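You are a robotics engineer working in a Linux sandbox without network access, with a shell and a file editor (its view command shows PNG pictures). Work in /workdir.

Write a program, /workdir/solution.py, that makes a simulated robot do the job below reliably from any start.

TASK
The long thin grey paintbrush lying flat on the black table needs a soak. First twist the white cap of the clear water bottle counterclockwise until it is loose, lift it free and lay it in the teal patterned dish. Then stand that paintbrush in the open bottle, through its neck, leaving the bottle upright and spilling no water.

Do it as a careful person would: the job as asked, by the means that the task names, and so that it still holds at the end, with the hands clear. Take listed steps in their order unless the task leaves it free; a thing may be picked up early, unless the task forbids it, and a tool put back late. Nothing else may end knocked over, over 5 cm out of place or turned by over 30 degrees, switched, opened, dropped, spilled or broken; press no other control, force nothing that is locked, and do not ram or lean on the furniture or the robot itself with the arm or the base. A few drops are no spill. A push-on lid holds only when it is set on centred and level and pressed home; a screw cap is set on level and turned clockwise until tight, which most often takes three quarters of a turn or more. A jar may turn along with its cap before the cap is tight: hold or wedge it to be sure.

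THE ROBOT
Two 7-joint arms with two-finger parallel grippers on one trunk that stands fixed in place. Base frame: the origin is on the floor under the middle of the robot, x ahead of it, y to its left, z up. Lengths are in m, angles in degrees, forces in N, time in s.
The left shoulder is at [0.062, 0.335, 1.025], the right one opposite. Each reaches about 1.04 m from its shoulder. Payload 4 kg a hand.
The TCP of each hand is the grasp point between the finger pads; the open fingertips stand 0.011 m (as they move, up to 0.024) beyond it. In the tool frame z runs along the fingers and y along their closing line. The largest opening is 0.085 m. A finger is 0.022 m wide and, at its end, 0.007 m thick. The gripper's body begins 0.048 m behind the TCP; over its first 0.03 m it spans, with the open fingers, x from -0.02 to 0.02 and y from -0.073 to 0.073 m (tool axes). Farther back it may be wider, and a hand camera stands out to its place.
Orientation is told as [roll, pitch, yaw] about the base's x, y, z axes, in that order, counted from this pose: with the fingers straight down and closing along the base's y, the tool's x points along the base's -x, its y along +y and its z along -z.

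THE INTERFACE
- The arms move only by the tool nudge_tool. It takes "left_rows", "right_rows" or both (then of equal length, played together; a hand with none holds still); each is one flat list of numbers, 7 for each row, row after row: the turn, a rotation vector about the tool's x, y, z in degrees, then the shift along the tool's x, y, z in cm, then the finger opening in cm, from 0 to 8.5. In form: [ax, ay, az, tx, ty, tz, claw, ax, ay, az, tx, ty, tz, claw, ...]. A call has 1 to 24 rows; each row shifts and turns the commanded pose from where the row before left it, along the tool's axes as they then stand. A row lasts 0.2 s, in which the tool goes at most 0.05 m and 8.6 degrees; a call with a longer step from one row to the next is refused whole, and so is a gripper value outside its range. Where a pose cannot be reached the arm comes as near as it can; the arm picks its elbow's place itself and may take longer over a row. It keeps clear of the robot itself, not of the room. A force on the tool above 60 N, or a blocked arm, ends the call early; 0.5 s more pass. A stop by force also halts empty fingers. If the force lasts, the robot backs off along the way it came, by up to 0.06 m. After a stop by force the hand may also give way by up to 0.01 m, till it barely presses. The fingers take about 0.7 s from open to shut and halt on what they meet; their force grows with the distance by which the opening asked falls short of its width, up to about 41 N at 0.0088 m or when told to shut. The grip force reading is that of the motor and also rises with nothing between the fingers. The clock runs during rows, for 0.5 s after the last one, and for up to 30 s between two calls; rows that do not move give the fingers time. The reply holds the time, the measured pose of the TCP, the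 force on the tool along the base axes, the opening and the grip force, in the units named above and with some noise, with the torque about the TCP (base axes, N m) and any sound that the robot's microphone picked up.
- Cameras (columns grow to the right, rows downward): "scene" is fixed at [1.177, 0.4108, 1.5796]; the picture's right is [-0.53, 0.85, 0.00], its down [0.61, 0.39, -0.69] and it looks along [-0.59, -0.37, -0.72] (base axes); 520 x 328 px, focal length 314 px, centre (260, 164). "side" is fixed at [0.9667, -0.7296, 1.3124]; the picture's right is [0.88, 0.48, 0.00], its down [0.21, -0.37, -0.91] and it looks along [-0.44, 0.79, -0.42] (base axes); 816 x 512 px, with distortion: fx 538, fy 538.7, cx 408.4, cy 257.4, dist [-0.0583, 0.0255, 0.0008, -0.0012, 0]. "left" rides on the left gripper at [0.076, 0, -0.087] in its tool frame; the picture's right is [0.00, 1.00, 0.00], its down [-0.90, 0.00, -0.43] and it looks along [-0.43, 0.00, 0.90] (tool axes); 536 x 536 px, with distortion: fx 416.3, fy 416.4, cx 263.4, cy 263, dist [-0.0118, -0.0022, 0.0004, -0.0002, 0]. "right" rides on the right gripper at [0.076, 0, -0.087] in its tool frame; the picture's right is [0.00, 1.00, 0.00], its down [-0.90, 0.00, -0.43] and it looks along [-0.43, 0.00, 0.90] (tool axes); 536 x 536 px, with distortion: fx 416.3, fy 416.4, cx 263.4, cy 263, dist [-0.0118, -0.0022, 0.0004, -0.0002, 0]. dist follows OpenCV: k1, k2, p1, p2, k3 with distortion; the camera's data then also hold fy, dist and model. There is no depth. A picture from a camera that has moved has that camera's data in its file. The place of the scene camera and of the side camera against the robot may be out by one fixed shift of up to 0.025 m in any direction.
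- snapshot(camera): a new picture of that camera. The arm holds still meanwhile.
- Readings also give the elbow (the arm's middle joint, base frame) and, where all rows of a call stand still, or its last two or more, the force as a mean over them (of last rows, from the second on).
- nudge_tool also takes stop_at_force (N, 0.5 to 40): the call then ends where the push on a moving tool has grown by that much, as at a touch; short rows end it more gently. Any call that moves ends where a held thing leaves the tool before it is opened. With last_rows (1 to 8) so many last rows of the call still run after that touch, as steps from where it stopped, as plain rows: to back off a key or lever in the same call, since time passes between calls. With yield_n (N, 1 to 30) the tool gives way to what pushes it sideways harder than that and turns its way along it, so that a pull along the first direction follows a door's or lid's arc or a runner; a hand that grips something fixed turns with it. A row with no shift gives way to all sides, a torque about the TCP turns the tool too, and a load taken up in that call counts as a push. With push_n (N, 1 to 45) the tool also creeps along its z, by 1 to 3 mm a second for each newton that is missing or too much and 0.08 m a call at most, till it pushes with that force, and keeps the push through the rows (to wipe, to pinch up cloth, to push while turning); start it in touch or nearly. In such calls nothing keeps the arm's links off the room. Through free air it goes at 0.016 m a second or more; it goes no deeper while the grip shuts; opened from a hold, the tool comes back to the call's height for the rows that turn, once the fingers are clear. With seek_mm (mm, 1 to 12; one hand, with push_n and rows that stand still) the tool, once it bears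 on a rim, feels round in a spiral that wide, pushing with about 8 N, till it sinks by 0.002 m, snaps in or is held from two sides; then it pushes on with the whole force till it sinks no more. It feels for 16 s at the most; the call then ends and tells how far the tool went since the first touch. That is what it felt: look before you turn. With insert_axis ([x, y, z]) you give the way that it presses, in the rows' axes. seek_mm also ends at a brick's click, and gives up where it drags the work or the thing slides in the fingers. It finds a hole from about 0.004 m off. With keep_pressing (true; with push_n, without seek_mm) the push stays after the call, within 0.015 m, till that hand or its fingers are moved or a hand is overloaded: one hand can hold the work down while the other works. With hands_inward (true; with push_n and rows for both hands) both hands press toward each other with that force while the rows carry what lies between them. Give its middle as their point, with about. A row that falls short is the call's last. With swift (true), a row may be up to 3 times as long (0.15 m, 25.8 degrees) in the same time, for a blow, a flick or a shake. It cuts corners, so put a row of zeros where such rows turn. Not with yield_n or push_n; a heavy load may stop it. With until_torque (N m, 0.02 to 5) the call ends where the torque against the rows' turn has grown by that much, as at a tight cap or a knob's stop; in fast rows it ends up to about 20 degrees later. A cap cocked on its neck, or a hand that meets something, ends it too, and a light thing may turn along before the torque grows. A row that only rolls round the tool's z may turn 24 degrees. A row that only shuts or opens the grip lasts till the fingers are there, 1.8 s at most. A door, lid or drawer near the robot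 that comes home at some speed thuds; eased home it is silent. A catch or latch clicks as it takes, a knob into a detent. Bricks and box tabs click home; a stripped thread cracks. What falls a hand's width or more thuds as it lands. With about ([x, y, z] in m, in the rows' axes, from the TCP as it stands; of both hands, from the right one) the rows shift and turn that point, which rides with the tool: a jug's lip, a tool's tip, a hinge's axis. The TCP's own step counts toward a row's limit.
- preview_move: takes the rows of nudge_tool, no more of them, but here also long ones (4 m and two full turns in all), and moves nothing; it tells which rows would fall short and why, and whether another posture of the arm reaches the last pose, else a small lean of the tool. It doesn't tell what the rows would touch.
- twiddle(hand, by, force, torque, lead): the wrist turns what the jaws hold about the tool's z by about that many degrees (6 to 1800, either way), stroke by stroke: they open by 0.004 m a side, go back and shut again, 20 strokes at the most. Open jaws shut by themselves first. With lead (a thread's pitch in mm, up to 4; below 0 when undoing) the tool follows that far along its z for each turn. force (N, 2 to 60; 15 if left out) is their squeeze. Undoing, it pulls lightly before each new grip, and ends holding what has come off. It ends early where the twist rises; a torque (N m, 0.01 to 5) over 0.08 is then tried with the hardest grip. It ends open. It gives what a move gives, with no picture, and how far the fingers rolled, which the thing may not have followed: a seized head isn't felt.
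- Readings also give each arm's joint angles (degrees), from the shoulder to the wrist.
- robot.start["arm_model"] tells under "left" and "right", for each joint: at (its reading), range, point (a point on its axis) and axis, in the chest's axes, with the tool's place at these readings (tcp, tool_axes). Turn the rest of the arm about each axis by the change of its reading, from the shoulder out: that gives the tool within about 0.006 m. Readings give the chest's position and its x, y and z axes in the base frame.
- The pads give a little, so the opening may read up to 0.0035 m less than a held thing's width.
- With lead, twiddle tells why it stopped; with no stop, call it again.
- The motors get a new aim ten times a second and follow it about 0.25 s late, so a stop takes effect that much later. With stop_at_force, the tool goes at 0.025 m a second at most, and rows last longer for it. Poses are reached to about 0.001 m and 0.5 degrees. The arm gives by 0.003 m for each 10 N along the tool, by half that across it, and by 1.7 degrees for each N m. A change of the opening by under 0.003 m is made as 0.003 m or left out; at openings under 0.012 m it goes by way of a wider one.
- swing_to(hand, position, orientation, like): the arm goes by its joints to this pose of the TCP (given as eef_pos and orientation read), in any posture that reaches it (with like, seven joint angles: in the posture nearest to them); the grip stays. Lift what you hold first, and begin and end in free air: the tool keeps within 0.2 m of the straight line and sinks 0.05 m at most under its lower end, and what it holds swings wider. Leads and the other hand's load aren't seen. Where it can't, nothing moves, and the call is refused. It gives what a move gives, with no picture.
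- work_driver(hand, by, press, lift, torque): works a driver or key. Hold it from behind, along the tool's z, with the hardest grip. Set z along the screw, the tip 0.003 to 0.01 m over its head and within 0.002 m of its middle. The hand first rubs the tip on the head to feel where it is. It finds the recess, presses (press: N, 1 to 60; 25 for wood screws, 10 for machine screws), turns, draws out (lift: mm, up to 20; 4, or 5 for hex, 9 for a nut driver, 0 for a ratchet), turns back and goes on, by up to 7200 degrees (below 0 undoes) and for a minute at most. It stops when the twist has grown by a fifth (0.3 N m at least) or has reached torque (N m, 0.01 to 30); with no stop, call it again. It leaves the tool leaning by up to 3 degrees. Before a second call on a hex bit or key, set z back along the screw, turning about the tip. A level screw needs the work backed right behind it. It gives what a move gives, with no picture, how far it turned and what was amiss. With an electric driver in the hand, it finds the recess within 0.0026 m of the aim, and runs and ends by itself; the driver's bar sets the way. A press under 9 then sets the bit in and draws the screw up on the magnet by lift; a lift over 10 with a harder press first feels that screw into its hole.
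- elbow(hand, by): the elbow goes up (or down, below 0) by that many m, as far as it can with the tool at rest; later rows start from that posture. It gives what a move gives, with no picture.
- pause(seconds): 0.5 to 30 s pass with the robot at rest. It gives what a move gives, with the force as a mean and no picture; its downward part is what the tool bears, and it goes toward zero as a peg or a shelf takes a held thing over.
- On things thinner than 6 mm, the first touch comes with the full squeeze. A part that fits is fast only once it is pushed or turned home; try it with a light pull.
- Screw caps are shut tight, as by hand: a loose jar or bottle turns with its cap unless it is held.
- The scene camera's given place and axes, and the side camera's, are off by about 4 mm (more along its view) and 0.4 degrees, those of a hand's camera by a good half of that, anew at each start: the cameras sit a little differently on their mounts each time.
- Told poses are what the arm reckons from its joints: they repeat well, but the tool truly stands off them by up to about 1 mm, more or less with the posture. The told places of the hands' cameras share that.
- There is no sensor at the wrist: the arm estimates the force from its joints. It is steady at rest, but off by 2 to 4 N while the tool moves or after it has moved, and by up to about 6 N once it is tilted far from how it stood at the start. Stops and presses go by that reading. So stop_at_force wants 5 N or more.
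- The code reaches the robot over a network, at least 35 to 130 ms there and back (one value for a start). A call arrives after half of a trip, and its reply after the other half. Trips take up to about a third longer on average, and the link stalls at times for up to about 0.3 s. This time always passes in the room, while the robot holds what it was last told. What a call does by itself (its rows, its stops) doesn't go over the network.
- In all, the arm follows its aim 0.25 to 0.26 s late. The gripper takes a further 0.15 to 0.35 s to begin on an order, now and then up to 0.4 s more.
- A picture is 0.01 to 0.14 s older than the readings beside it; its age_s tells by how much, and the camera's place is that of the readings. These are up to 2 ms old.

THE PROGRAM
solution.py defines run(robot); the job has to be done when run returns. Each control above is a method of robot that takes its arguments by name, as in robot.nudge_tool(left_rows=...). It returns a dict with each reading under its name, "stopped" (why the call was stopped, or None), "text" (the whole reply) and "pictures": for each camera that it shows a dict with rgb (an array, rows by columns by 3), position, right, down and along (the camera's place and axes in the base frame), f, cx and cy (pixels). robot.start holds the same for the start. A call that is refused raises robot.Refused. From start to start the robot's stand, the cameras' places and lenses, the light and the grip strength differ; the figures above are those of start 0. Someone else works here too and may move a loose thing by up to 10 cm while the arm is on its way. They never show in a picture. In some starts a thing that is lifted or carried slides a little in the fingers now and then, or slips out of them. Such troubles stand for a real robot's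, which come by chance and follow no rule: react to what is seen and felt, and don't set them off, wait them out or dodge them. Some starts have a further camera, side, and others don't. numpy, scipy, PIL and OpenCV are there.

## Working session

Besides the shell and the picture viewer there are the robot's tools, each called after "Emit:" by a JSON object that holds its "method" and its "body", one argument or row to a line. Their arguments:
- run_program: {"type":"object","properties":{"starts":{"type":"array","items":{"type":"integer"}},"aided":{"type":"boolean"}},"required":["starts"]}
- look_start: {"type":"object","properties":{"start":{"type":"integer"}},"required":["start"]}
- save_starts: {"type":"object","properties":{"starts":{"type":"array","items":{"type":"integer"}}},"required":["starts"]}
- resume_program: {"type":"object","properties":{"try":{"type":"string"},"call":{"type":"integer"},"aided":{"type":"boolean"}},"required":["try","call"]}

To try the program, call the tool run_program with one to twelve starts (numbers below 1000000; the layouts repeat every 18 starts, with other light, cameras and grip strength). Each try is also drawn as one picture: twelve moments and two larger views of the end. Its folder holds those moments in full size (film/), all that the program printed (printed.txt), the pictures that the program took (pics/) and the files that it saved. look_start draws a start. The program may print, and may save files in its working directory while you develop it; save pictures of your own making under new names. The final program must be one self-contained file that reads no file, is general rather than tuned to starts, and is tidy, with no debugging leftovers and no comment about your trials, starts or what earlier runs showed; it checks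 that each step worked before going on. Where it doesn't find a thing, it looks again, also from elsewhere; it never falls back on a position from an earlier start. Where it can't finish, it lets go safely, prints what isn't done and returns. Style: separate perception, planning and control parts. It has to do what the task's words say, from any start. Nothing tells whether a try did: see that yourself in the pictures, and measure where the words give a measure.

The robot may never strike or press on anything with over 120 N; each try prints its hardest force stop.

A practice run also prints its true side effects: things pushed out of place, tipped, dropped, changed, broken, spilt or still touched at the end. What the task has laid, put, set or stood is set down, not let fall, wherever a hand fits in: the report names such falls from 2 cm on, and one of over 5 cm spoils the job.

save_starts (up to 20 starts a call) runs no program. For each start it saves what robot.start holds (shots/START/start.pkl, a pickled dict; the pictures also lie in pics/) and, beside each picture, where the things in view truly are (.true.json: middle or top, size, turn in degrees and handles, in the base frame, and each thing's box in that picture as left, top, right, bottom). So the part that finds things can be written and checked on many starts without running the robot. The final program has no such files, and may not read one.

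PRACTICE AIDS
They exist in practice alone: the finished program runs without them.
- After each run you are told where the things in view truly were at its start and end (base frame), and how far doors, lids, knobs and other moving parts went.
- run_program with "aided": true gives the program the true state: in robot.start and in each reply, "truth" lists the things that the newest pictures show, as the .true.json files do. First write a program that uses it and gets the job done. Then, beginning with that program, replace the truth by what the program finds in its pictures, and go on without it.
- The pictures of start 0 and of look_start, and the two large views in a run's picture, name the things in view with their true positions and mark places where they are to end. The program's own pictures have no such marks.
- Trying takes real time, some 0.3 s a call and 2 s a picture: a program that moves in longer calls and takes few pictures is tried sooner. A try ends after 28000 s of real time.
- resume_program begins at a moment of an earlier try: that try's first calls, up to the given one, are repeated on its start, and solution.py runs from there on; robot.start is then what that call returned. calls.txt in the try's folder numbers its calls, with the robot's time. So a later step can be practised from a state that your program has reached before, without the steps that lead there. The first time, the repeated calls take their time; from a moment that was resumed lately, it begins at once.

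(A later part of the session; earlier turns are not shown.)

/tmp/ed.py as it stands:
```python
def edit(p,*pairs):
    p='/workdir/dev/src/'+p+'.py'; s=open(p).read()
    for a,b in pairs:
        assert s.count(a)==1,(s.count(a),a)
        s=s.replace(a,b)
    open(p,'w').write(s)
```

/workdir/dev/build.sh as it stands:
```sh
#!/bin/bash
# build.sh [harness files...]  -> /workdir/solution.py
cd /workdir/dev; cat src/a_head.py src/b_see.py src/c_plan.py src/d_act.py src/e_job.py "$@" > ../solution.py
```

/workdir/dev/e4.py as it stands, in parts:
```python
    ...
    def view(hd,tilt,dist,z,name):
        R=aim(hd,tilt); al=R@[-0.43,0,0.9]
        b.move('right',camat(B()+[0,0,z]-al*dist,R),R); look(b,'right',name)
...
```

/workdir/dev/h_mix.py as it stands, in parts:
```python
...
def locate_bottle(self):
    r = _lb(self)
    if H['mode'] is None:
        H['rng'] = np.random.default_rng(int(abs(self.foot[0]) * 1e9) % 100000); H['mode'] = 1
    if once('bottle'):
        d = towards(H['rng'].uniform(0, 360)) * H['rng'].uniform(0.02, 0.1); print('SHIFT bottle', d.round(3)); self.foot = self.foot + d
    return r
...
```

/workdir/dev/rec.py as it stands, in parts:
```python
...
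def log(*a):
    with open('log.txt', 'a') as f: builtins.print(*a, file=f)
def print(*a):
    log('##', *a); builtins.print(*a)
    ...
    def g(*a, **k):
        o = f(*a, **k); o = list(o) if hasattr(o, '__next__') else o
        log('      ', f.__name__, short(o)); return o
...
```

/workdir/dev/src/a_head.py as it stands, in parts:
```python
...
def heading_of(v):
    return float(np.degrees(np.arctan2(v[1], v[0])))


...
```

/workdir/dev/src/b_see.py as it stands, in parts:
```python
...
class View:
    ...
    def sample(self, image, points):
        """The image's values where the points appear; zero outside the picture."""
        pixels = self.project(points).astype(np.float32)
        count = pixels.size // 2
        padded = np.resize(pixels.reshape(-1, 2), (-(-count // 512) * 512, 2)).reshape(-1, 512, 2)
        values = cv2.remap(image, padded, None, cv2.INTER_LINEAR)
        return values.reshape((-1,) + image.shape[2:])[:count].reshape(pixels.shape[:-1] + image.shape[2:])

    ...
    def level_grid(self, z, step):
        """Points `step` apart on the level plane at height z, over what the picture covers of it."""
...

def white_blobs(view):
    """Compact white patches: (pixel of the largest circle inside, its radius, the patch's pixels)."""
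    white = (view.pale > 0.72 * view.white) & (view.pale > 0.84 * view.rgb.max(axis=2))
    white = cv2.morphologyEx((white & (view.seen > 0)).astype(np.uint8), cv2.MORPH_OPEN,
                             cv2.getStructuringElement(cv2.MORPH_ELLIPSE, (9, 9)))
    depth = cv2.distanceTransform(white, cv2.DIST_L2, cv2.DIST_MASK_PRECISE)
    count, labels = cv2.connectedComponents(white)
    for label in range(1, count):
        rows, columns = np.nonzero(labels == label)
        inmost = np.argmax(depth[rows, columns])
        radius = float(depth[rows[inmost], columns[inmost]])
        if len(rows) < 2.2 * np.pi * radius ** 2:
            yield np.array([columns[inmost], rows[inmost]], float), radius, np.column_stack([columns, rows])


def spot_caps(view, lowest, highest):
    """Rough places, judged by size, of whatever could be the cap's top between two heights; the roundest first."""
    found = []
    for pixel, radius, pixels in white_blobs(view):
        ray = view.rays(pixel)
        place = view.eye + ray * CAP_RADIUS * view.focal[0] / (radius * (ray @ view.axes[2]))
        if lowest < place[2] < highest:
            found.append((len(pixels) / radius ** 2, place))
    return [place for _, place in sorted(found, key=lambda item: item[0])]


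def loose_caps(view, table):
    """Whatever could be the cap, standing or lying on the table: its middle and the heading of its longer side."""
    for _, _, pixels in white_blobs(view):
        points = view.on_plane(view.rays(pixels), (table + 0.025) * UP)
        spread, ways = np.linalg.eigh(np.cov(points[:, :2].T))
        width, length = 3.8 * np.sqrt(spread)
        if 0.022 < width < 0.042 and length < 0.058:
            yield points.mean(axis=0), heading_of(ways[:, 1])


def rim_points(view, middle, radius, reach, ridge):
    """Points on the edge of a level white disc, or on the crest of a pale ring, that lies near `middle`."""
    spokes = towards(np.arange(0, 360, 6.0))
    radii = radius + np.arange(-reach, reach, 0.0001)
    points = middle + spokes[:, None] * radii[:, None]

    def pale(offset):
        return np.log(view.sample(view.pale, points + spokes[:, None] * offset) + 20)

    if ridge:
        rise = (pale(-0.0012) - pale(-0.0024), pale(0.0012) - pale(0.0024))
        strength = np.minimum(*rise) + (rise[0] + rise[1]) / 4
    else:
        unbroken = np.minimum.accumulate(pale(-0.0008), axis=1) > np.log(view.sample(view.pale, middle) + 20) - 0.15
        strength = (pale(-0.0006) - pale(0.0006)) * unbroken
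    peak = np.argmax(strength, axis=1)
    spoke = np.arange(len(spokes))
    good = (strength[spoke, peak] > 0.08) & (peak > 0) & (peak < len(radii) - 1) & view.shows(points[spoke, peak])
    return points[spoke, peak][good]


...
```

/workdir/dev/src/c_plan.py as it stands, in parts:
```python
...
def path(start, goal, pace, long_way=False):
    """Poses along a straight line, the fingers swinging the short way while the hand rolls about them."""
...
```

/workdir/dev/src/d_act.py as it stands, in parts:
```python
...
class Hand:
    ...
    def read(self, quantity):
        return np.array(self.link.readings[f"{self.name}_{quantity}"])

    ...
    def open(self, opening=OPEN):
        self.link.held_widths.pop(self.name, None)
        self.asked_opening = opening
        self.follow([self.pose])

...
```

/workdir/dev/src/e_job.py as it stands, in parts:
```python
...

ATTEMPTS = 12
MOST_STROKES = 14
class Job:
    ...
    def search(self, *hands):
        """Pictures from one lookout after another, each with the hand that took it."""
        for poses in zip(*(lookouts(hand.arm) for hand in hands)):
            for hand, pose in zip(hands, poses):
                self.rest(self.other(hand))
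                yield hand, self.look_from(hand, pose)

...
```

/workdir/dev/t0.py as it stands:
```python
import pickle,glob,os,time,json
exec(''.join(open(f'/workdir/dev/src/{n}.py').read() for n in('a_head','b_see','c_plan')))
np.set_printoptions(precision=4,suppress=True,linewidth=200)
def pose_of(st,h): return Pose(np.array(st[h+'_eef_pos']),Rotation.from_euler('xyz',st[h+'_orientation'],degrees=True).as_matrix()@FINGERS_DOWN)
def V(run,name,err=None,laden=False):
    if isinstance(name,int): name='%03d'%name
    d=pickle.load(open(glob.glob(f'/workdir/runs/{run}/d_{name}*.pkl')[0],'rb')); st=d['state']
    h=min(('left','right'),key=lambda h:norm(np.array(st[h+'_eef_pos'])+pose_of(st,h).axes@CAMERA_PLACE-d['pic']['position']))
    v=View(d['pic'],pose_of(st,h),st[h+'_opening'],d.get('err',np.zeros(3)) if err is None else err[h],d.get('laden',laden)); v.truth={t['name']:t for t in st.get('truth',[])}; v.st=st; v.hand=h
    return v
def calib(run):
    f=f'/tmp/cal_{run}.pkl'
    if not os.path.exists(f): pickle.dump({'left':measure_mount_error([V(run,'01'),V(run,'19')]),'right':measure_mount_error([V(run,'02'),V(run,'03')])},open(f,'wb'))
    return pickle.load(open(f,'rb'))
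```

View /tmp/show.png

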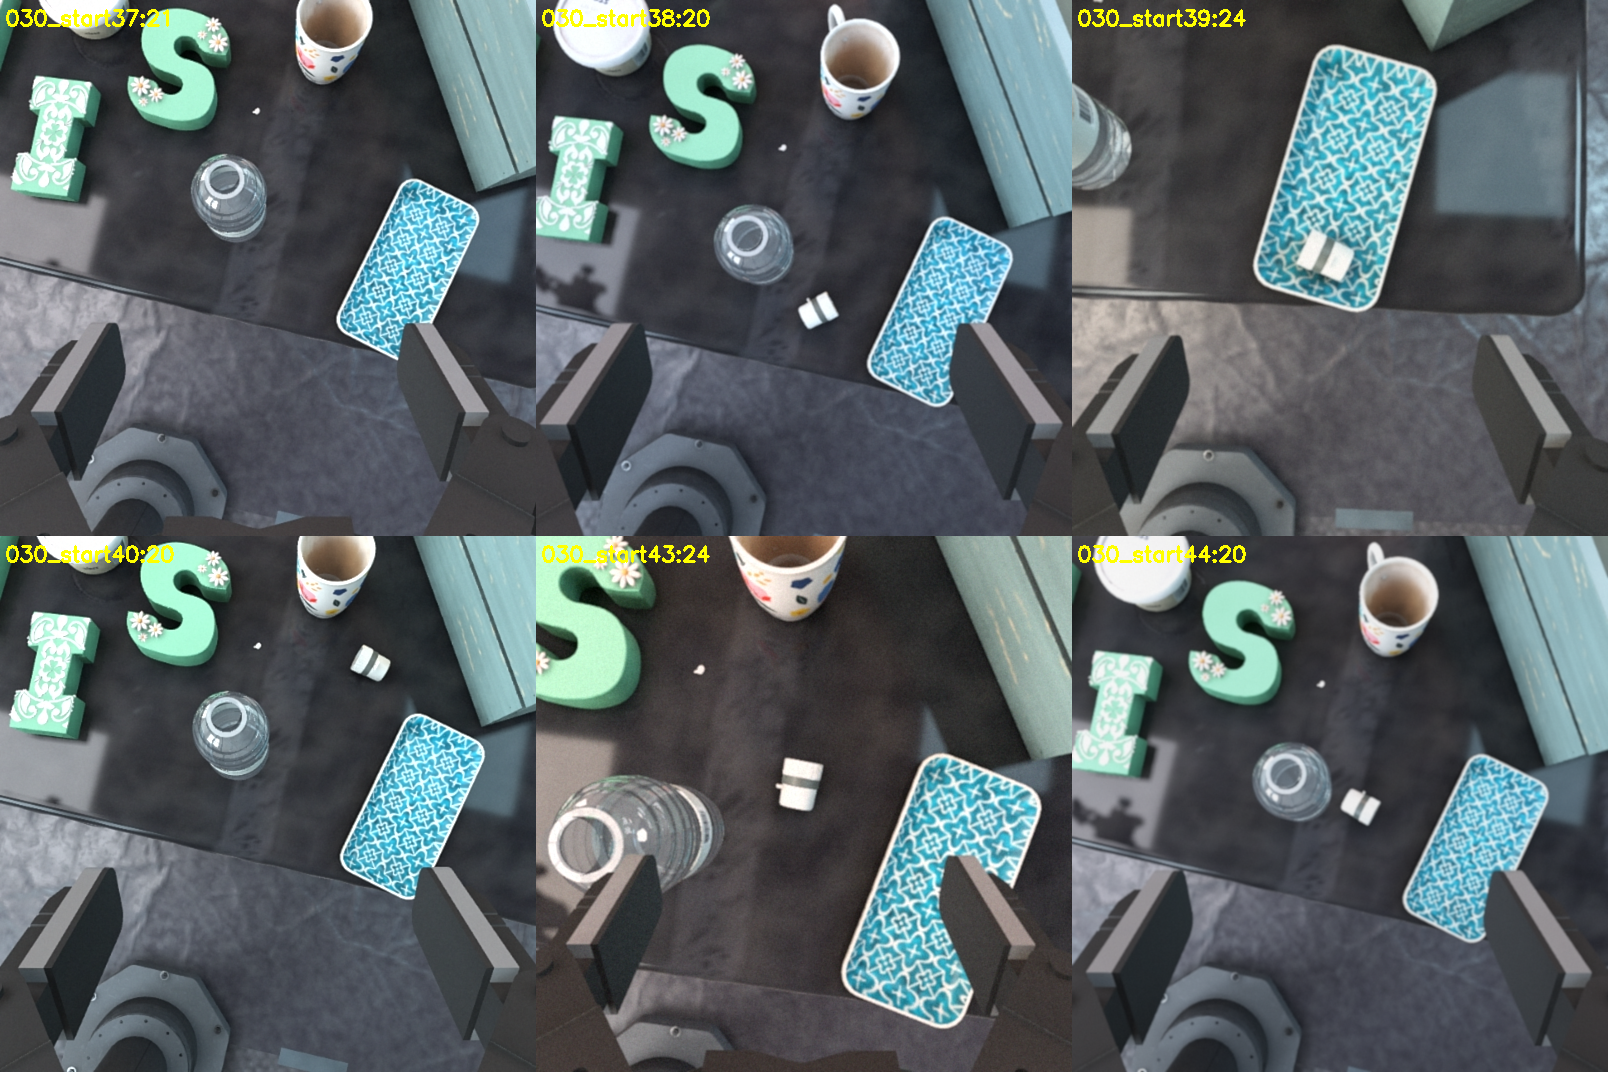

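```bash
cd /workdir/dev; cp src/b_see.py /tmp/b_see_old.py; python3 - <<'EOF'
exec(open('/tmp/ed.py').read())
s=open('/workdir/dev/src/b_see.py').read()
old1=s[s.index('def white_blobs('):s.index('def spot_caps(')]
new1='''def whites(view):
    return (view.pale > 0.72 * view.white) & (view.pale > 0.84 * view.rgb.max(axis=2)) & (view.seen > 0)


def disc(size):
    return cv2.getStructuringElement(cv2.MORPH_ELLIPSE, (size, size))


def white_blobs(view):
    """Compact white patches: the pixel and the radius of the largest circle inside, and the patch's area."""
    white = cv2.morphologyEx(whites(view).astype(np.uint8), cv2.MORPH_OPEN, disc(9))
    depth = cv2.distanceTransform(white, cv2.DIST_L2, cv2.DIST_MASK_PRECISE)
    count, labels = cv2.connectedComponents(white)
    for label in range(1, count):
        rows, columns = np.nonzero(labels == label)
        inmost = np.argmax(depth[rows, columns])
        radius = float(depth[rows[inmost], columns[inmost]])
        if len(rows) < 2.2 * np.pi * radius ** 2:
            yield np.array([columns[inmost], rows[inmost]], float), radius, len(rows)


'''
old2=s[s.index('def loose_caps('):s.index('def rim_points(')]
new2='''def loose_caps(view, table):
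    """Whatever could be the cap, standing or lying on the table: its middle and the heading of its longer side."""
    grid = view.level_grid(table + 0.025, 0.001)
    white = (view.sample(whites(view).astype(np.float32), grid) > 0.5).astype(np.uint8)
    white = cv2.morphologyEx(white, cv2.MORPH_OPEN, disc(9))
    white = cv2.morphologyEx(white, cv2.MORPH_CLOSE, disc(15))      # across the dark band round the cap
    count, labels = cv2.connectedComponents(white)
    for label in range(1, count):
        points = grid[labels == label]
        spread, ways = np.linalg.eigh(np.cov(points[:, :2].T))
        width, length = 3.8 * np.sqrt(spread)
        if 0.022 < width < 0.046 and length < 0.058 and len(points) * 1e-6 > 0.72 * width * length:
            yield points.mean(axis=0), heading_of(ways[:, 1])


'''
edit('b_see',(old1,new1),(old2,new2),('for pixel, radius, pixels in white_blobs(view):','for pixel, radius, area in white_blobs(view):'),('len(pixels) / radius ** 2','area / radius ** 2'))
EOF
cat > t9.py <<'EOF'
exec(open('/workdir/dev/t0.py').read())
import re,sys
for d in sorted(glob.glob('/workdir/runs/0[0-3]*')):
    if not os.path.exists(d+'/log.txt'): continue
    run=os.path.basename(d); L=open(d+'/log.txt').read()
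    ns=re.findall(r'pic (\d+) right cap_is_in_dish',L)[:1]
    for n in ns:
        v=V(run,int(n)); t=time.time(); c=list(loose_caps(v,0.74)); print(run,n,[m[:2].round(3).tolist() for m,h in c],round(time.time()-t,2))
for s in (37,38,39,40,41,42,43,44):
    run=f'030_start{s}'; L=open(f'/workdir/runs/{run}/log.txt').read()
    for n in re.findall(r'pic (\d+) right pick_up_cap',L)[:6]:
        v=V(run,int(n)); print(run,n,[(m[:2].round(3).tolist(),round(h)) for m,h in loose_caps(v,0.74)])
EOF
python3 t9.py
```

```text
007_start0 17 [[0.753, -0.311]] 0.04
008_start1 24 [[0.753, -0.367]] 0.04
008_start10 16 [[0.757, -0.359]] 0.03
008_start11 20 [[0.707, -0.364]] 0.04
008_start12 19 [[0.754, -0.314]] 0.03
008_start2 24 [[0.695, -0.364]] 0.05
008_start3 36 [[0.751, -0.309]] 0.03
008_start4 16 [[0.753, -0.365]] 0.03
008_start5 15 [[0.706, -0.362]] 0.03
008_start6 16 [[0.755, -0.316]] 0.03
008_start7 16 [[0.758, -0.361]] 0.03
008_start8 15 [[0.7, -0.36]] 0.03
008_start9 16 [[0.758, -0.312]] 0.03
013_start14 15 [[0.704, -0.355]] 0.03
013_start15 15 [[0.758, -0.368]] 0.03
013_start16 15 [[0.711, -0.363]] 0.03
013_start17 15 [[0.714, -0.359]] 0.03
013_start18 16 [[0.752, -0.313]] 0.03
013_start19 16 [[0.758, -0.361]] 0.03
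013_start20 15 [[0.708, -0.357]] 0.03
013_start21 16 [[0.756, -0.314]] 0.03
013_start22 16 [[0.757, -0.36]] 0.03
013_start23 15 [[0.704, -0.362]] 0.03
013_start24 16 [[0.748, -0.317]] 0.03
019_start25 16 [[0.754, -0.356]] 0.03
019_start26 15 [[0.706, -0.358]] 0.03
019_start27 16 [[0.753, -0.313]] 0.03
019_start28 16 [[0.756, -0.365]] 0.03
019_start29 15 [[0.706, -0.36]] 0.03
019_start30 16 [[0.752, -0.311]] 0.03
019_start31 15 [[0.755, -0.359]] 0.03
019_start32 15 [[0.708, -0.362]] 0.03
019_start33 15 [[0.752, -0.361]] 0.04
019_start34 15 [[0.705, -0.358]] 0.03
019_start35 15 [[0.702, -0.365]] 0.04
019_start36 16 [[0.752, -0.32]] 0.03
021_start1004 15 [[0.705, -0.361]] 0.03
030_start37 21 []
030_start37 22 [([0.873, 0.407], 129)]
030_start37 23 []
030_start37 24 [([1.36, 0.136], 46)]
030_start37 25 []
030_start37 28 []
030_start38 20 [([0.668, -0.217], 129)]
030_start38 21 []
030_start38 22 []
030_start38 23 [([0.666, -0.216], 129), ([1.106, 0.079], -147)]
030_start38 24 [([1.11, 0.048], -176)]
030_start38 27 [([0.668, -0.217], 130)]
030_start39 21 [([0.681, -0.301], 62)]
030_start39 22 []
030_start39 23 [([0.682, -0.298], 69)]
030_start39 24 [([0.682, -0.3], 65)]
030_start39 25 [([0.682, -0.3], 66)]
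030_start39 26 [([1.157, 0.101], -151)]
030_start40 20 [([0.911, -0.278], 75)]
030_start40 21 [([0.87, 0.405], 147)]
030_start40 22 [([0.91, -0.278], 64)]
030_start40 23 [([0.912, -0.279], 73)]
030_start40 24 [([1.166, 0.044], 179)]
030_start40 27 [([0.912, -0.278], 75)]
030_start41 20 []
030_start41 21 []
030_start41 22 [([0.938, -0.191], 172)]
030_start41 23 []
030_start41 24 []
030_start41 27 []
030_start42 21 []
030_start42 22 []
030_start42 23 []
030_start42 24 [([1.174, 0.113], -162)]
030_start42 25 []
030_start42 28 []
030_start43 21 [([0.826, -0.234], 174)]
030_start43 22 [([0.825, -0.232], 171), ([0.879, 0.408], 146)]
030_start43 23 [([0.826, -0.236], 179)]
030_start43 24 [([0.825, -0.234], 175)]
030_start43 25 [([0.825, -0.234], 177), ([1.419, -0.721], -146)]
030_start43 26 [([0.99, -0.206], 60)]
030_start44 20 [([0.718, -0.216], 75)]
030_start44 21 []
030_start44 22 []
030_start44 23 []
030_start44 24 [([0.719, -0.216], 75)]
030_start44 25 []
```

```bash
cd /workdir/dev; sed -i "s/if once('bottle'):/if False:/" h_mix.py; sed -i "s/^ATTEMPTS = 12/ATTEMPTS = 12/" src/e_job.py; echo "ATTEMPTS = 5" >> h_mix.py; ./build.sh rec.py h_mix.py
```

```text
(no output)
```

Emit:
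{"method": "run_program", "body": {
  "starts": [38,39,40,43,44,45,46,47]
}}

```text
start 38: the program ran to its end; ended at 490 s after 253 calls; force stops 0; side effects: bottle/cap tipped; picture: runs/031_start38/film.png
truly, at the start (base frame, m): water bottle middle [0.72, -0.14, 0.832], turned -90.0 degrees; grey paintbrush middle [0.69, 0.32, 0.746], turned 0.0 degrees; bottle cap middle [0.72, -0.142, 0.934], turned -90.0 degrees
truly, at the end (base frame, m): water bottle middle [0.721, -0.141, 0.832], turned -91.0 degrees; grey paintbrush middle [0.724, -0.143, 0.844], turned 157.0 degrees; bottle cap middle [0.715, -0.361, 0.759], turned 3.0 degrees; patterned dish middle [0.703, -0.364, 0.75], turned 166.0 degrees
DROP cap at 12 of 22 [ 0.699 -0.358  0.99 ]
Trouble: dropped on purpose.
SHIFT dish [-0.02   0.002  0.   ]
Trouble: the dish does not stay in one place.
  lies: end [0.592 0.323 0.747] tuft [0.782 0.323 0.747]
TIDY to Brush(tuft=array([0.8097, 0.0228, 0.7468]), along=array([-0.9957,  0.0926,  0.    ]))
Trouble: the left hand has not got the brush.
  lies: end [0.606 0.353 0.747] tuft [0.796 0.35  0.747]
  lies: end [0.603 0.35  0.747] tuft [0.793 0.35  0.747]
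Trouble: the right hand has not got the brush.
  lies: end [0.607 0.361 0.747] tuft [0.797 0.368 0.747]
  tidy
  lies: end [0.591 0.325 0.747] tuft [0.781 0.326 0.747]
Done: the cap lies in the dish and the brush stands in the bottle.

start 39: the program ran to its end; ended at 475 s after 234 calls; force stops 0; side effects: bottle/cap tipped; picture: runs/031_start39/film.png
truly, at the start (base frame, m): water bottle middle [0.77, -0.09, 0.832], turned -90.0 degrees; grey paintbrush middle [0.74, 0.37, 0.746], turned 0.0 degrees; bottle cap middle [0.77, -0.092, 0.934], turned -90.0 degrees
truly, at the end (base frame, m): water bottle middle [0.771, -0.092, 0.832], turned -90.0 degrees; grey paintbrush middle [0.773, -0.091, 0.844], turned 170.0 degrees; bottle cap middle [0.763, -0.321, 0.76], turned 105.0 degrees; patterned dish middle [0.753, -0.314, 0.75], turned 166.0 degrees
DROP cap at 0 of 22 [ 0.769 -0.093  0.99 ]
Trouble: dropped on purpose.
SHIFT dish [ 0.043 -0.069  0.   ]
  lies: end [0.642 0.371 0.746] tuft [0.832 0.368 0.746]
TIDY to Brush(tuft=array([0.8175, 0.0018, 0.7459]), along=array([-0.5421,  0.8403,  0.    ]))
  lies: end [0.703 0.157 0.746] tuft [0.816 0.004 0.746]
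Trouble: the right hand has not got the brush.
  lies: end [0.699 0.154 0.746] tuft [0.816 0.004 0.746]
  tidy
  lies: end [0.645 0.372 0.746] tuft [0.835 0.368 0.746]
Trouble: what the left hand held has slipped out.
  lies: end [0.636 0.383 0.746] tuft [0.826 0.376 0.746]
Done: the cap lies in the dish and the brush stands in the bottle.

start 40: the program ran to its end; ended at 312 s after 159 calls; force stops 0; side effects: bottle/cap tipped; picture: runs/031_start40/film.png
truly, at the start (base frame, m): water bottle middle [0.77, -0.14, 0.832], turned -90.0 degrees; grey paintbrush middle [0.74, 0.32, 0.746], turned 0.0 degrees
truly, at the end (base frame, m): water bottle middle [0.77, -0.141, 0.832], turned -91.0 degrees; grey paintbrush middle [0.773, -0.142, 0.844], turned -164.0 degrees; bottle cap middle [0.771, -0.366, 0.759], turned 6.0 degrees; patterned dish middle [0.753, -0.364, 0.75], turned 166.0 degrees
DROP cap at 15 of 22 [ 0.754 -0.362  0.93 ]
Trouble: dropped on purpose.
SHIFT dish [-0.041 -0.012  0.   ]
  lies: end [0.642 0.321 0.744] tuft [0.832 0.322 0.744]
TIDY to Brush(tuft=array([0.824 , 0.0997, 0.7443]), along=array([-0.6058, -0.7956,  0.    ]))
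Trouble: the left hand was stopped on its way.
  lies: end [0.641 0.303 0.744] tuft [0.831 0.291 0.744]
Trouble: a move was refused (it found no way there; nothing moved).
Done: the cap lies in the dish and the brush stands in the bottle.

start 43: the program ran to its end; ended at 367 s after 192 calls; force stops 0; side effects: bottle/cap tipped; picture: runs/031_start43/film.png
truly, at the start (base frame, m): water bottle middle [0.77, -0.14, 0.832], turned -90.0 degrees; grey paintbrush middle [0.74, 0.32, 0.746], turned 0.0 degrees; bottle cap middle [0.77, -0.142, 0.934], turned -90.0 degrees
truly, at the end (base frame, m): water bottle middle [0.77, -0.14, 0.832], turned -90.0 degrees; grey paintbrush middle [0.772, -0.139, 0.844], turned -142.0 degrees; bottle cap middle [0.761, -0.367, 0.759], turned -88.0 degrees; patterned dish middle [0.752, -0.364, 0.75], turned 166.0 degrees
DROP cap at 8 of 22 [ 0.763 -0.292  0.989]
Trouble: dropped on purpose.
SHIFT dish [0.092 0.013 0.   ]
Trouble: the dish does not stay in one place.
  lies: end [0.642 0.323 0.745] tuft [0.832 0.322 0.745]
TIDY to Brush(tuft=array([0.8597, 0.0458, 0.7454]), along=array([-0.984 , -0.1781,  0.    ]))
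  lies: end [0.673 0.015 0.745] tuft [0.86  0.046 0.745]
Done: the cap lies in the dish and the brush stands in the bottle.

start 44: the program ran to its end; ended at 222 s after 139 calls; force stops 0; side effects: bottle/cap tipped; picture: runs/031_start44/film.png
truly, at the start (base frame, m): water bottle middle [0.72, -0.14, 0.832], turned -90.0 degrees; grey paintbrush middle [0.69, 0.32, 0.746], turned 0.0 degrees
truly, at the end (base frame, m): water bottle middle [0.721, -0.142, 0.832], turned -91.0 degrees; grey paintbrush middle [0.69, 0.32, 0.746], turned 0.0 degrees; bottle cap middle [0.634, -0.319, 0.764], turned -52.0 degrees; patterned dish middle [0.702, -0.364, 0.75], turned 166.0 degrees
truly, parts that move: phone cover turns from 0 (shut) to 175 (open) degrees: -0 at the start, -0 to -0 on the way, -0 at the end
DROP cap at 9 of 22 [ 0.708 -0.309  0.988]
Trouble: dropped on purpose.
Trouble: the cap is not to be found.
Trouble: the cap is not to be found.
Trouble: the cap is not to be found.
Trouble: the cap is not to be found.
Not done: take the cap off and lay it in the dish; stand the brush in the bottle.

start 45: the program ran to its end; ended at 298 s after 157 calls; force stops 0; side effects: bottle/cap tipped; picture: runs/031_start45/film.png
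truly, at the start (base frame, m): water bottle middle [0.77, -0.09, 0.832], turned -90.0 degrees; grey paintbrush middle [0.74, 0.37, 0.746], turned 0.0 degrees; bottle cap middle [0.77, -0.092, 0.934], turned -90.0 degrees
truly, at the end (base frame, m): water bottle middle [0.771, -0.091, 0.832], turned -89.0 degrees; grey paintbrush middle [0.772, -0.091, 0.844], turned 103.0 degrees; bottle cap middle [0.77, -0.315, 0.759], turned -74.0 degrees; patterned dish middle [0.752, -0.314, 0.75], turned 166.0 degrees
DROP cap at 17 of 22 [ 0.75  -0.318  0.893]
Trouble: dropped on purpose.
SHIFT dish [0.067 0.033 0.   ]
  lies: end [0.64  0.372 0.743] tuft [0.83  0.372 0.743]
TIDY to Brush(tuft=array([0.8394, 0.1356, 0.743 ]), along=array([-0.781 , -0.6246,  0.    ]))
Trouble: the left hand has not got the brush.
  lies: end [0.666 0.414 0.743] tuft [0.856 0.419 0.743]
Done: the cap lies in the dish and the brush stands in the bottle.

start 46: the program ran to its end; ended at 319 s after 160 calls; force stops 0; side effects: bottle/cap tipped; picture: runs/031_start46/film.png
truly, at the start (base frame, m): water bottle middle [0.77, -0.14, 0.832], turned -90.0 degrees; grey paintbrush middle [0.74, 0.32, 0.746], turned 0.0 degrees
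truly, at the end (base frame, m): water bottle middle [0.771, -0.14, 0.832], turned -90.0 degrees; grey paintbrush middle [0.773, -0.141, 0.844], turned 179.0 degrees; bottle cap middle [0.773, -0.365, 0.759], turned 86.0 degrees; patterned dish middle [0.752, -0.364, 0.75], turned 166.0 degrees
DROP cap at 15 of 22 [ 0.755 -0.365  0.932]
Trouble: dropped on purpose.
SHIFT dish [-0.023  0.005  0.   ]
  lies: end [0.641 0.321 0.745] tuft [0.831 0.321 0.745]
TIDY to Brush(tuft=array([0.8526, 0.0672, 0.7446]), along=array([-0.9082, -0.4186,  0.    ]))
  lies: end [ 0.682 -0.014  0.745] tuft [0.854 0.066 0.745]
Done: the cap lies in the dish and the brush stands in the bottle.

start 47: the program ran to its end; ended at 335 s after 163 calls; force stops 0; side effects: bottle/cap tipped; picture: runs/031_start47/film.png
truly, at the start (base frame, m): water bottle middle [0.72, -0.14, 0.832], turned -90.0 degrees; grey paintbrush middle [0.69, 0.32, 0.746], turned 0.0 degrees; bottle cap middle [0.72, -0.142, 0.934], turned -90.0 degrees
truly, at the end (base frame, m): water bottle middle [0.72, -0.142, 0.832], turned -91.0 degrees; grey paintbrush middle [0.724, -0.141, 0.844], turned -158.0 degrees; bottle cap middle [0.714, -0.367, 0.759], turned 11.0 degrees; patterned dish middle [0.702, -0.364, 0.75], turned 166.0 degrees
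DROP cap at 19 of 22 [ 0.701 -0.362  0.857]
Trouble: dropped on purpose.
SHIFT dish [0.05  0.027 0.   ]
  lies: end [0.591 0.322 0.745] tuft [0.781 0.321 0.745]
TIDY to Brush(tuft=array([0.7806, 0.0939, 0.7449]), along=array([-0.6796, -0.7336,  0.    ]))
Trouble: what the left hand held has slipped out.
  lies: end [ 0.7   -0.076  0.749] tuft [0.796 0.086 0.775]
Done: the cap lies in the dish and the brush stands in the bottle.
```

```bash
cd /workdir/runs; for s in 38 45 40; do echo == $s; awk '/TIDY/{p=1} p{print; n++} n>16{exit}' 031_start$s/log.txt | cut -c1-330; done
```

```text
== 38
## TIDY to Brush(tuft=array([0.8097, 0.0228, 0.7468]), along=array([-0.9957,  0.0926,  0.    ]))
       brush_grasp (right ([0.6324 0.0393 0.7656] [[ 0.9951 -0.0926  0.0347] [-0.0925 -0.9957 -0.0032] [ 0.0349  0.     -0.9994]]) ([-0.0006  0.      0.0189] [0.9994 0.     0.0349] 0.1880) 40.5995 [0.7501 0.0312 0.7468])
       brush_transfer (left ([-0.0006  0.      0.0189] [ 0.9994 -0.      0.0349] 0.1400) ([0.6518 0.323  0.7656] [[ 0.9994  0.0012  0.0349] [ 0.0012 -1.      0.    ] [ 0.0349 -0.     -0.9994]]) ([0.6802 0.0349 0.7656] [[ 0.9951 -0.0926  0.0347] [-0.0925 -0.9957 -0.0032] [ 0.0349  0.     -0.9994]]))
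141 252 pick_up_brush>tidy_brush>tidy_brush>hover>travel nudge l 4 [0.6438, 0.3229, 0.9891] 0.0851 F [-0.3, -0.2, 0.9] T [-0.01, 0.0, 0.08] q [ -8  40 -18  61  12  78  -8] Lz 0.9891 
142 254 pick_up_brush>tidy_brush>tidy_brush>hover nudge l 1 [0.6439, 0.3233, 0.9888] 0.0244 F [0.3, 0.6, -0.2] T [-0.14, 0.07, 0.08] q [ -8  40 -18  61  12  79  -8] Lz 0.9888 
143 256 pick_up_brush>tidy_brush>tidy_brush>hover nudge l 9 [0.6498, 0.3233, 0.8136] 0.0244 F [1.0, 0.3, 0.0] T [-0.09, 0.17, 0.03] q [ -7  50 -15  74  14  55 -10] Lz 0.8136 
144 261 pick_up_brush>tidy_brush>tidy_brush>grip_brush nudge l 19 [0.6514, 0.3233, 0.7678] 0.0244 F [-1.8, 0.5, 0.6] T [-0.17, -0.18, 0.04] q [ -6  54 -13  76  14  50 -11] Lz 0.7678 stopped in row 19 (left hand): the force on the tool changed by as much as was asked; the 
145 262 pick_up_brush>tidy_brush>tidy_brush>grip_brush nudge l 1 [0.6513, 0.3233, 0.7678] 0.0 F [-1.5, 0.7, -0.1] T [-0.21, -0.18, 0.03] q [ -6  54 -13  76  14  50 -11] Lz 0.7678 
146 263 pick_up_brush>tidy_brush>tidy_brush>grip_brush nudge l 1 [0.6514, 0.3233, 0.7678] 0.0241 F [-1.3, 0.6, -0.3] T [-0.18, -0.17, 0.04] q [ -6  54 -13  76  14  50 -11] Lz 0.7678 
## Trouble: the left hand has not got the brush.
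147 264 let_go nudge r 1 [0.612, -0.3548, 1.1536] 0.0851 F [-0.3, -1.1, -0.1] T [0.17, -0.04, 0.08] q [-29  14 -34  80  11  58  -5] Lz 0.7678 
148 267 let_go>withdraw nudge l 12 [0.644, 0.3231, 0.989] 0.0241 F [-1.3, -1.0, -0.3] T [0.14, -0.18, 0.1] q [ -6  40 -15  61  10  78  -7] Lz 0.989 
149 268 let_go nudge l 1 [0.6442, 0.323, 0.9892] 0.0851 F [-1.8, -1.1, 0.0] T [0.18, -0.25, 0.08] q [ -6  40 -15  61  10  78  -7] Lz 0.9892 
150 270 let_go>rest>travel nudge l 5 [0.6117, 0.3554, 1.156] 0.0851 F [-0.8, -0.3, 2.8] T [0.14, 0.17, 0.06] q [-17  12 -18  80   4  58   0] Lz 1.156 
151 272 locate_bottle>locate_bottle>open_neck_near>look_from>travel nudge r 7 [0.6867, -0.1486, 1.0096] 0.0851 F [0.5, -0.4, 0.9] T [-0.11, 0.15, 0.05] q [ -2  34 -30  79  26  45 -18] Lz 1.1552 
   pic 34 right locate_bottle>locate_bottle>open_neck_near>look_from
       find_ring [ 0.7206 -0.1384  0.9113]
== 45
## TIDY to Brush(tuft=array([0.8394, 0.1356, 0.743 ]), along=array([-0.781 , -0.6246,  0.    ]))
       brush_grasp (right ([0.6999 0.0241 0.7632] [[ 0.7639  0.6246  0.1624] [ 0.6109 -0.781   0.1299] [ 0.2079  0.     -0.9781]]) ([-0.0037  0.      0.0199] [0.9781 0.     0.2079] 0.1880) 43.0684 [0.7991 0.0794 0.743 ])
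       brush_transfer (left ([-0.0036  0.      0.0199] [0.9781 0.     0.2079] 0.1400) ([0.6997 0.374  0.7631] [[ 0.9782 -0.0046  0.2075] [ 0.0137 -0.9962 -0.0862] [ 0.2071  0.0872 -0.9744]]) ([0.7363 0.0554 0.7631] [[ 0.7526  0.6222  0.2156] [ 0.6251 -0.778   0.0633] [ 0.2071  0.0872 -0.9744]]))
109 196 pick_up_brush>tidy_brush>tidy_brush>hover>travel nudge l 3 [0.6518, 0.3932, 0.9855] 0.0848 F [1.5, 1.1, 1.0] T [-0.34, 0.4, -0.05] q [-24  36 -25  72  10  63   0] Lz 0.9855 
110 197 pick_up_brush>tidy_brush>tidy_brush>hover nudge l 1 [0.6516, 0.3926, 0.9847] 0.024 F [0.4, 0.3, 0.7] T [-0.22, 0.25, -0.06] q [-23  36 -25  72  10  63   0] Lz 0.9847 
111 200 pick_up_brush>tidy_brush>tidy_brush>hover nudge l 9 [0.6901, 0.3782, 0.8116] 0.024 F [-0.2, 1.0, 0.7] T [-0.11, 0.18, 0.09] q [-18  51 -20  77  13  43  -2] Lz 0.8116 
112 204 pick_up_brush>tidy_brush>tidy_brush>grip_brush nudge l 19 [0.7005, 0.3748, 0.7671] 0.024 F [-0.2, 0.9, 1.3] T [-0.11, 0.27, 0.11] q [-17  56 -18  76  14  39  -3] Lz 0.7671 stopped in row 19 (left hand): the force on the tool changed by as much as was asked; the 
113 205 pick_up_brush>tidy_brush>tidy_brush>grip_brush nudge l 1 [0.7005, 0.3748, 0.767] 0.0 F [0.2, 0.9, 0.4] T [-0.13, 0.22, 0.12] q [-17  56 -18  76  14  39  -3] Lz 0.767 
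114 207 pick_up_brush>tidy_brush>tidy_brush>grip_brush nudge l 1 [0.7004, 0.3746, 0.7671] 0.024 F [0.6, 0.2, 1.8] T [0.01, 0.22, 0.14] q [-17  56 -18  76  14  39  -3] Lz 0.7671 
## Trouble: the left hand has not got the brush.
115 207 let_go nudge r 1 [0.6133, -0.3558, 1.1542] 0.0853 F [0.2, 1.2, -0.4] T [-0.19, 0.28, -0.04] q [-17  13 -17  80   3  57   1] Lz 0.7671 
116 210 let_go>withdraw nudge l 12 [0.6527, 0.394, 0.986] 0.024 F [0.1, -0.2, 1.8] T [-0.02, 0.32, 0.13] q [-22  36 -23  72   8  63   2] Lz 0.986 
117 212 let_go nudge l 1 [0.6528, 0.3939, 0.9853] 0.0848 F [0.4, 0.7, 2.0] T [-0.16, 0.39, 0.14] q [-22  36 -23  72   8  63   2] Lz 0.9853 
118 214 let_go>rest>travel nudge l 5 [0.6116, 0.3544, 1.1546] 0.0848 F [-0.5, 1.4, 0.1] T [-0.43, 0.21, -0.22] q [-22  13 -24  80   6  58  -2] Lz 1.1546 
119 216 locate_bottle>locate_bottle>open_neck_near>look_from>travel nudge r 8 [0.7354, -0.1034, 1.0064] 0.0853 F [1.4, 1.1, -0.2] T [-0.33, 0.21, -0.1] q [ 10  40 -17  64  16  50  -9] Lz 1.1549 
   pic 27 right locate_bottle>locate_bottle>open_neck_near>look_from
       find_ring [ 0.7693 -0.0906  0.9075]
== 40
## TIDY to Brush(tuft=array([0.824 , 0.0997, 0.7443]), along=array([-0.6058, -0.7956,  0.    ]))
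       brush_grasp (right ([ 0.7158 -0.0424  0.7646] [[ 0.5925  0.7956  0.1259] [ 0.7783 -0.6058  0.1654] [ 0.2079  0.     -0.9781]]) ([-0.0037  0.      0.0199] [0.9781 0.     0.2079] 0.1880) 39.2637 [0.7994 0.0281 0.7443])
       brush_transfer (left ([-0.0006  0.      0.0187] [0.9994 0.     0.0349] 0.1100) ([0.7316 0.3262 0.7624] [[ 0.9994  0.0022  0.0355] [ 0.0113 -0.9659 -0.2586] [ 0.0337  0.2588 -0.9653]]) ([0.7595 0.023  0.7624] [[ 0.5982  0.7685  0.2269] [ 0.8006 -0.5851 -0.1289] [ 0.0337  0.2588 -0.9653]]))
108 202 pick_up_brush>tidy_brush>tidy_brush>hover>travel nudge l 5 [0.7233, 0.3853, 0.9864] 0.0853 F [1.0, 0.1, -1.5] T [-0.09, 0.11, 0.0] q [-16  58 -20  26   2  96   5] Lz 0.9864 
109 203 pick_up_brush>tidy_brush>tidy_brush>hover nudge l 1 [0.7234, 0.3858, 0.9865] 0.0241 F [0.9, 0.2, -1.1] T [-0.14, 0.09, -0.04] q [-16  58 -20  26   2  96   5] Lz 0.9865 
110 206 pick_up_brush>tidy_brush>tidy_brush>hover nudge l 10 [0.7296, 0.3385, 0.8113] 0.0241 F [-0.1, 1.1, 0.3] T [-0.06, -0.08, 0.03] q [-14  63 -19  49   2  68   4] Lz 0.8113 
111 210 pick_up_brush>tidy_brush>tidy_brush>grip_brush nudge l 19 [0.7306, 0.327, 0.7675] 0.0241 F [-0.4, -0.9, -0.2] T [0.21, -0.14, -0.06] q [-14  67 -20  50   4  64   4] Lz 0.7675 stopped in row 18 (left hand): the force on the tool changed by as much as was asked; the 
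112 212 pick_up_brush>tidy_brush>tidy_brush>grip_brush nudge l 1 [0.7315, 0.3273, 0.769] 0.0 F [-1.0, -0.3, -1.2] T [-0.01, -0.28, -0.1] q [-14  67 -20  50   4  64   4] Lz 0.769 stopped in row 1 (left hand): the held thing left the tool; the commanded pose is now the 
## Trouble: the left hand was stopped on its way.
113 213 let_go nudge r 1 [0.6133, -0.3545, 1.1548] 0.0853 F [1.4, 2.1, 1.0] T [-0.25, 0.4, -0.09] q [-19  13 -20  80   4  58   0] Lz 0.769 
114 215 let_go nudge l 1 [0.7315, 0.3273, 0.769] 0.0551 F [-1.1, -0.2, -1.6] T [-0.01, -0.25, -0.01] q [-14  67 -20  50   4  64   4] Lz 0.769 
115 218 let_go>withdraw nudge l 12 [0.7233, 0.3854, 0.9866] 0.0551 F [0.6, -1.0, -1.8] T [0.21, -0.07, -0.03] q [-16  58 -20  26   2  96   5] Lz 0.9866 
116 219 let_go nudge l 1 [0.7234, 0.3854, 0.9869] 0.0853 F [0.5, -1.0, -1.7] T [0.22, -0.09, -0.04] q [-16  58 -20  26   2  97   5] Lz 0.9869 
117 221 let_go>rest>travel nudge l 6 [0.6115, 0.3555, 1.1549] 0.0853 F [-0.7, 0.5, -1.1] T [0.09, -0.31, 0.0] q [-20  13 -21  81   5  57  -1] Lz 1.1549 
118 223 locate_bottle>locate_bottle>open_neck_near>look_from>travel nudge r 7 [0.7358, -0.1505, 1.0063] 0.0853 F [0.0, 1.1, 1.2] T [-0.19, 0.03, 0.03] q [  5  38 -19  68  17  48 -10] Lz 1.1546 
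   pic 26 right locate_bottle>locate_bottle>open_neck_near>look_from
       find_ring [ 0.769  -0.1416  0.9088]
```

```bash
cd /workdir/runs; python3 - <<'EOF'
import glob,re
import numpy as np
for f in sorted(glob.glob('0[0-3]*/log.txt')):
    L=open(f).read().split('\n'); ax=None
    for i,l in enumerate(L):
        m=re.search(r'brush_(grasp|transfer) \((\w+).*?\[\[(.*?)\] \[(.*?)\] \[(.*?)\]\]',l)
        if m: ax=np.array([[float(x) for x in g.split()] for g in m.groups()[2:]])
        m=re.search(r'grip_brush nudge (\w) (\d\d) \[.*?, .*?, (.*?)\] \S+ F \[(.*?)\].*Lz \S+ ?(stopped in row \d+)?',l)
        if m and ax is not None:
            z=float(m[3]); low=z-0.0234*abs(ax[2,2])-0.011*abs(ax[2,0])-0.019*abs(ax[2,1])
            n=re.search(r'\] (\S+) F',L[i+1])
            print(f[:12],m[1],m[2],m[5],'z %.4f lowest %.1f mm pitch %.0f lean %.0f'%(z,(low-0.74)*1000,np.degrees(np.arcsin(ax[2,0])),np.degrees(np.arcsin(ax[2,1]))),'F',m[4],'grip',n and n[1])
EOF
```

```text
019_start25/ l 18 stopped in row 18 z 0.7637 lowest 0.3 mm pitch 0 lean 0 F -0.3, 0.2, 1.1 grip 0.0087
019_start25/ l 19 None z 0.7551 lowest -8.3 mm pitch 0 lean 0 F 0.4, -0.3, 0.9 grip 0.0084
019_start26/ l 19 stopped in row 19 z 0.7648 lowest 1.4 mm pitch 0 lean 0 F 0.8, 0.8, 3.1 grip 0.009
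019_start26/ l 19 stopped in row 18 z 0.7678 lowest 1.3 mm pitch -10 lean 5 F 0.4, 0.9, 4.7 grip 0.009
019_start27/ l 18 stopped in row 18 z 0.7631 lowest -0.3 mm pitch 0 lean 0 F 1.4, 1.5, 3.1 grip 0.0088
019_start27/ l 19 stopped in row 19 z 0.7630 lowest -0.4 mm pitch 0 lean 0 F -0.7, 0.6, 3.6 grip 0.0088
019_start27/ l 19 stopped in row 19 z 0.7632 lowest -0.2 mm pitch 0 lean 0 F -0.2, 1.7, 2.8 grip 0.0088
019_start27/ l 18 stopped in row 18 z 0.7633 lowest -0.1 mm pitch 0 lean 0 F 1.4, 2.4, 3.1 grip 0.0088
019_start28/ l 19 stopped in row 19 z 0.7641 lowest 0.7 mm pitch 0 lean 0 F 0.4, -1.3, 3.1 grip 0.009
019_start28/ l 19 stopped in row 19 z 0.7642 lowest 0.8 mm pitch 0 lean 0 F -0.2, -2.4, 3.7 grip 0.009
019_start28/ l 18 stopped in row 18 z 0.7641 lowest 0.7 mm pitch 0 lean 0 F -0.4, -0.8, 2.3 grip 0.009
019_start28/ l 19 stopped in row 19 z 0.7639 lowest 0.5 mm pitch 0 lean 0 F -0.5, -2.6, 2.0 grip 0.0083
019_start29/ l 18 stopped in row 18 z 0.7640 lowest 0.6 mm pitch 0 lean 0 F 0.4, -1.2, 1.0 grip 0.0088
019_start29/ l 18 stopped in row 18 z 0.7639 lowest 0.5 mm pitch 0 lean 0 F 0.3, 0.5, 2.0 grip 0.0088
019_start29/ l 19 stopped in row 18 z 0.7651 lowest 0.5 mm pitch 7 lean 0 F -0.2, -1.8, 0.9 grip 0.0088
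019_start29/ l 23 stopped in row 11 z 0.7955 lowest 28.2 mm pitch -31 lean 5 F -0.4, -1.6, 0.0 grip 0.0244
019_start29/ l 15 stopped in row 4 z 0.7955 lowest 28.2 mm pitch -31 lean 5 F 0.0, -2.9, 2.3 grip 0.0244
019_start30/ l 19 stopped in row 19 z 0.7640 lowest 0.6 mm pitch 0 lean 0 F -1.4, 0.5, 3.5 grip 0.0088
019_start30/ l 18 stopped in row 18 z 0.7642 lowest 0.8 mm pitch 0 lean 0 F -1.8, 0.3, 3.1 grip 0.0088
019_start31/ l 19 stopped in row 19 z 0.7643 lowest 0.9 mm pitch 0 lean 0 F 0.9, 2.4, 0.1 grip 0.0089
019_start31/ l 18 stopped in row 18 z 0.7641 lowest 0.7 mm pitch 0 lean 0 F 1.6, -0.5, 0.9 grip 0.0089
019_start31/ r 19 stopped in row 19 z 0.7655 lowest 0.5 mm pitch 10 lean -0 F 0.6, 2.4, 0.8 grip 0.0089
019_start32/ l 18 stopped in row 18 z 0.7648 lowest 1.4 mm pitch 0 lean 0 F 1.7, 0.5, 0.3 grip 0.0088
019_start32/ l 19 stopped in row 19 z 0.7648 lowest 1.4 mm pitch 0 lean 0 F 0.8, -0.9, 1.0 grip 0.0092
019_start32/ l 18 stopped in row 18 z 0.7647 lowest 1.3 mm pitch 0 lean 0 F 0.8, -0.8, -0.7 grip 0.0088
019_start32/ l 18 stopped in row 18 z 0.7647 lowest 1.3 mm pitch 0 lean 0 F 1.3, 1.2, 0.3 grip 0.0088
019_start33/ l 19 stopped in row 19 z 0.7634 lowest 0.0 mm pitch 0 lean 0 F -0.7, 2.8, 1.2 grip 0.0089
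019_start33/ l 18 stopped in row 17 z 0.7632 lowest -0.2 mm pitch 0 lean 0 F -1.0, 2.3, 1.5 grip 0.0089
019_start34/ l 18 stopped in row 18 z 0.7640 lowest 0.6 mm pitch 0 lean 0 F 0.1, -0.2, 0.0 grip 0.0088
019_start34/ l 18 stopped in row 18 z 0.7643 lowest 0.9 mm pitch 0 lean 0 F -0.6, -0.8, -0.8 grip 0.0088
019_start34/ l 19 stopped in row 19 z 0.7641 lowest 0.7 mm pitch 0 lean 0 F -0.1, -0.9, -0.2 grip 0.0088
019_start34/ l 18 stopped in row 18 z 0.7639 lowest 0.5 mm pitch 0 lean 0 F -0.8, -1.2, 0.1 grip 0.0088
019_start35/ l 19 stopped in row 19 z 0.7643 lowest 0.9 mm pitch 0 lean 0 F -0.7, 0.3, 0.2 grip 0.0087
019_start35/ l 18 stopped in row 18 z 0.7643 lowest 0.9 mm pitch 0 lean 0 F 0.5, -0.4, 3.3 grip 0.0087
019_start35/ l 19 stopped in row 19 z 0.7642 lowest 0.8 mm pitch 0 lean 0 F -0.1, 0.6, 0.8 grip 0.0087
019_start36/ l 18 stopped in row 17 z 0.7644 lowest 1.0 mm pitch 0 lean 0 F -3.2, 0.4, 3.5 grip 0.0087
019_start36/ l 18 stopped in row 18 z 0.7643 lowest 0.9 mm pitch 0 lean 0 F -2.2, 0.4, 2.6 grip 0.0087
019_start36/ l 19 stopped in row 19 z 0.7642 lowest 0.8 mm pitch 0 lean 0 F -2.1, -0.2, 2.7 grip 0.0087
019_start36/ l 19 stopped in row 18 z 0.7643 lowest 0.9 mm pitch 0 lean 0 F -2.5, 0.3, 2.8 grip 0.0087
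021_start100 l 18 stopped in row 18 z 0.7641 lowest 0.7 mm pitch 0 lean 0 F 0.1, 0.3, 0.7 grip 0.0088
031_start38/ l 19 stopped in row 19 z 0.7678 lowest 4.0 mm pitch 2 lean -0 F -1.8, 0.5, 0.6 grip 0.0
031_start38/ r 23 stopped in row 21 z 0.7697 lowest -0.0 mm pitch 31 lean -15 F 1.9, -2.6, 0.7 grip 0.0
031_start38/ l 18 stopped in row 18 z 0.7644 lowest 0.6 mm pitch 2 lean -0 F -1.3, 0.3, 1.7 grip 0.0115
031_start38/ r 24 stopped in row 24 z 0.7662 lowest -0.1 mm pitch 42 lean -5 F 1.8, -2.3, 3.1 grip 0.0089
031_start39/ l 19 stopped in row 19 z 0.7657 lowest 0.5 mm pitch 12 lean 0 F -2.0, 0.1, 3.3 grip 0.0109
031_start39/ r 19 stopped in row 18 z 0.7676 lowest -0.3 mm pitch 2 lean -15 F 2.0, -1.2, 2.2 grip 0.0
031_start39/ l 19 None z 0.7660 lowest 0.8 mm pitch 12 lean -0 F -2.5, 2.7, 6.9 grip 0.0117
031_start39/ l 19 stopped in row 19 z 0.7642 lowest 0.4 mm pitch 2 lean 0 F -1.4, -0.1, 3.4 grip 0.009
031_start39/ l 19 stopped in row 19 z 0.7640 lowest 0.2 mm pitch 2 lean 0 F -1.0, 0.4, 1.9 grip 0.009
031_start40/ l 19 stopped in row 18 z 0.7675 lowest -0.4 mm pitch 2 lean 15 F -0.4, -0.9, -0.2 grip 0.0
031_start40/ r 24 stopped in row 24 z 0.7675 lowest -0.2 mm pitch 41 lean -10 F 1.3, 2.3, 2.1 grip 0.0088
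031_start43/ l 19 stopped in row 19 z 0.7657 lowest 0.5 mm pitch 12 lean 0 F -2.6, -0.7, 0.0 grip 0.0108
031_start43/ r 18 stopped in row 18 z 0.7657 lowest 0.5 mm pitch 12 lean 0 F -1.3, -1.5, 0.1 grip 0.0088
031_start45/ l 19 stopped in row 19 z 0.7671 lowest 0.4 mm pitch 12 lean 5 F -0.2, 0.9, 1.3 grip 0.0
031_start45/ l 19 stopped in row 18 z 0.7644 lowest 0.6 mm pitch 2 lean 0 F 0.5, 1.4, 1.9 grip 0.0088
031_start46/ l 20 stopped in row 20 z 0.7660 lowest 0.2 mm pitch 22 lean 0 F -0.3, -2.1, 1.2 grip 0.0115
031_start46/ r 19 stopped in row 19 z 0.7662 lowest 1.0 mm pitch 12 lean -0 F -0.7, -0.7, 0.6 grip 0.0089
031_start47/ l 19 stopped in row 19 z 0.7673 lowest 0.6 mm pitch 12 lean 5 F -2.3, 0.3, 1.2 grip 0.0115
031_start47/ r 19 stopped in row 19 z 0.7679 lowest 0.4 mm pitch 0 lean 15 F -1.3, 0.9, 2.1 grip 0.0088
```

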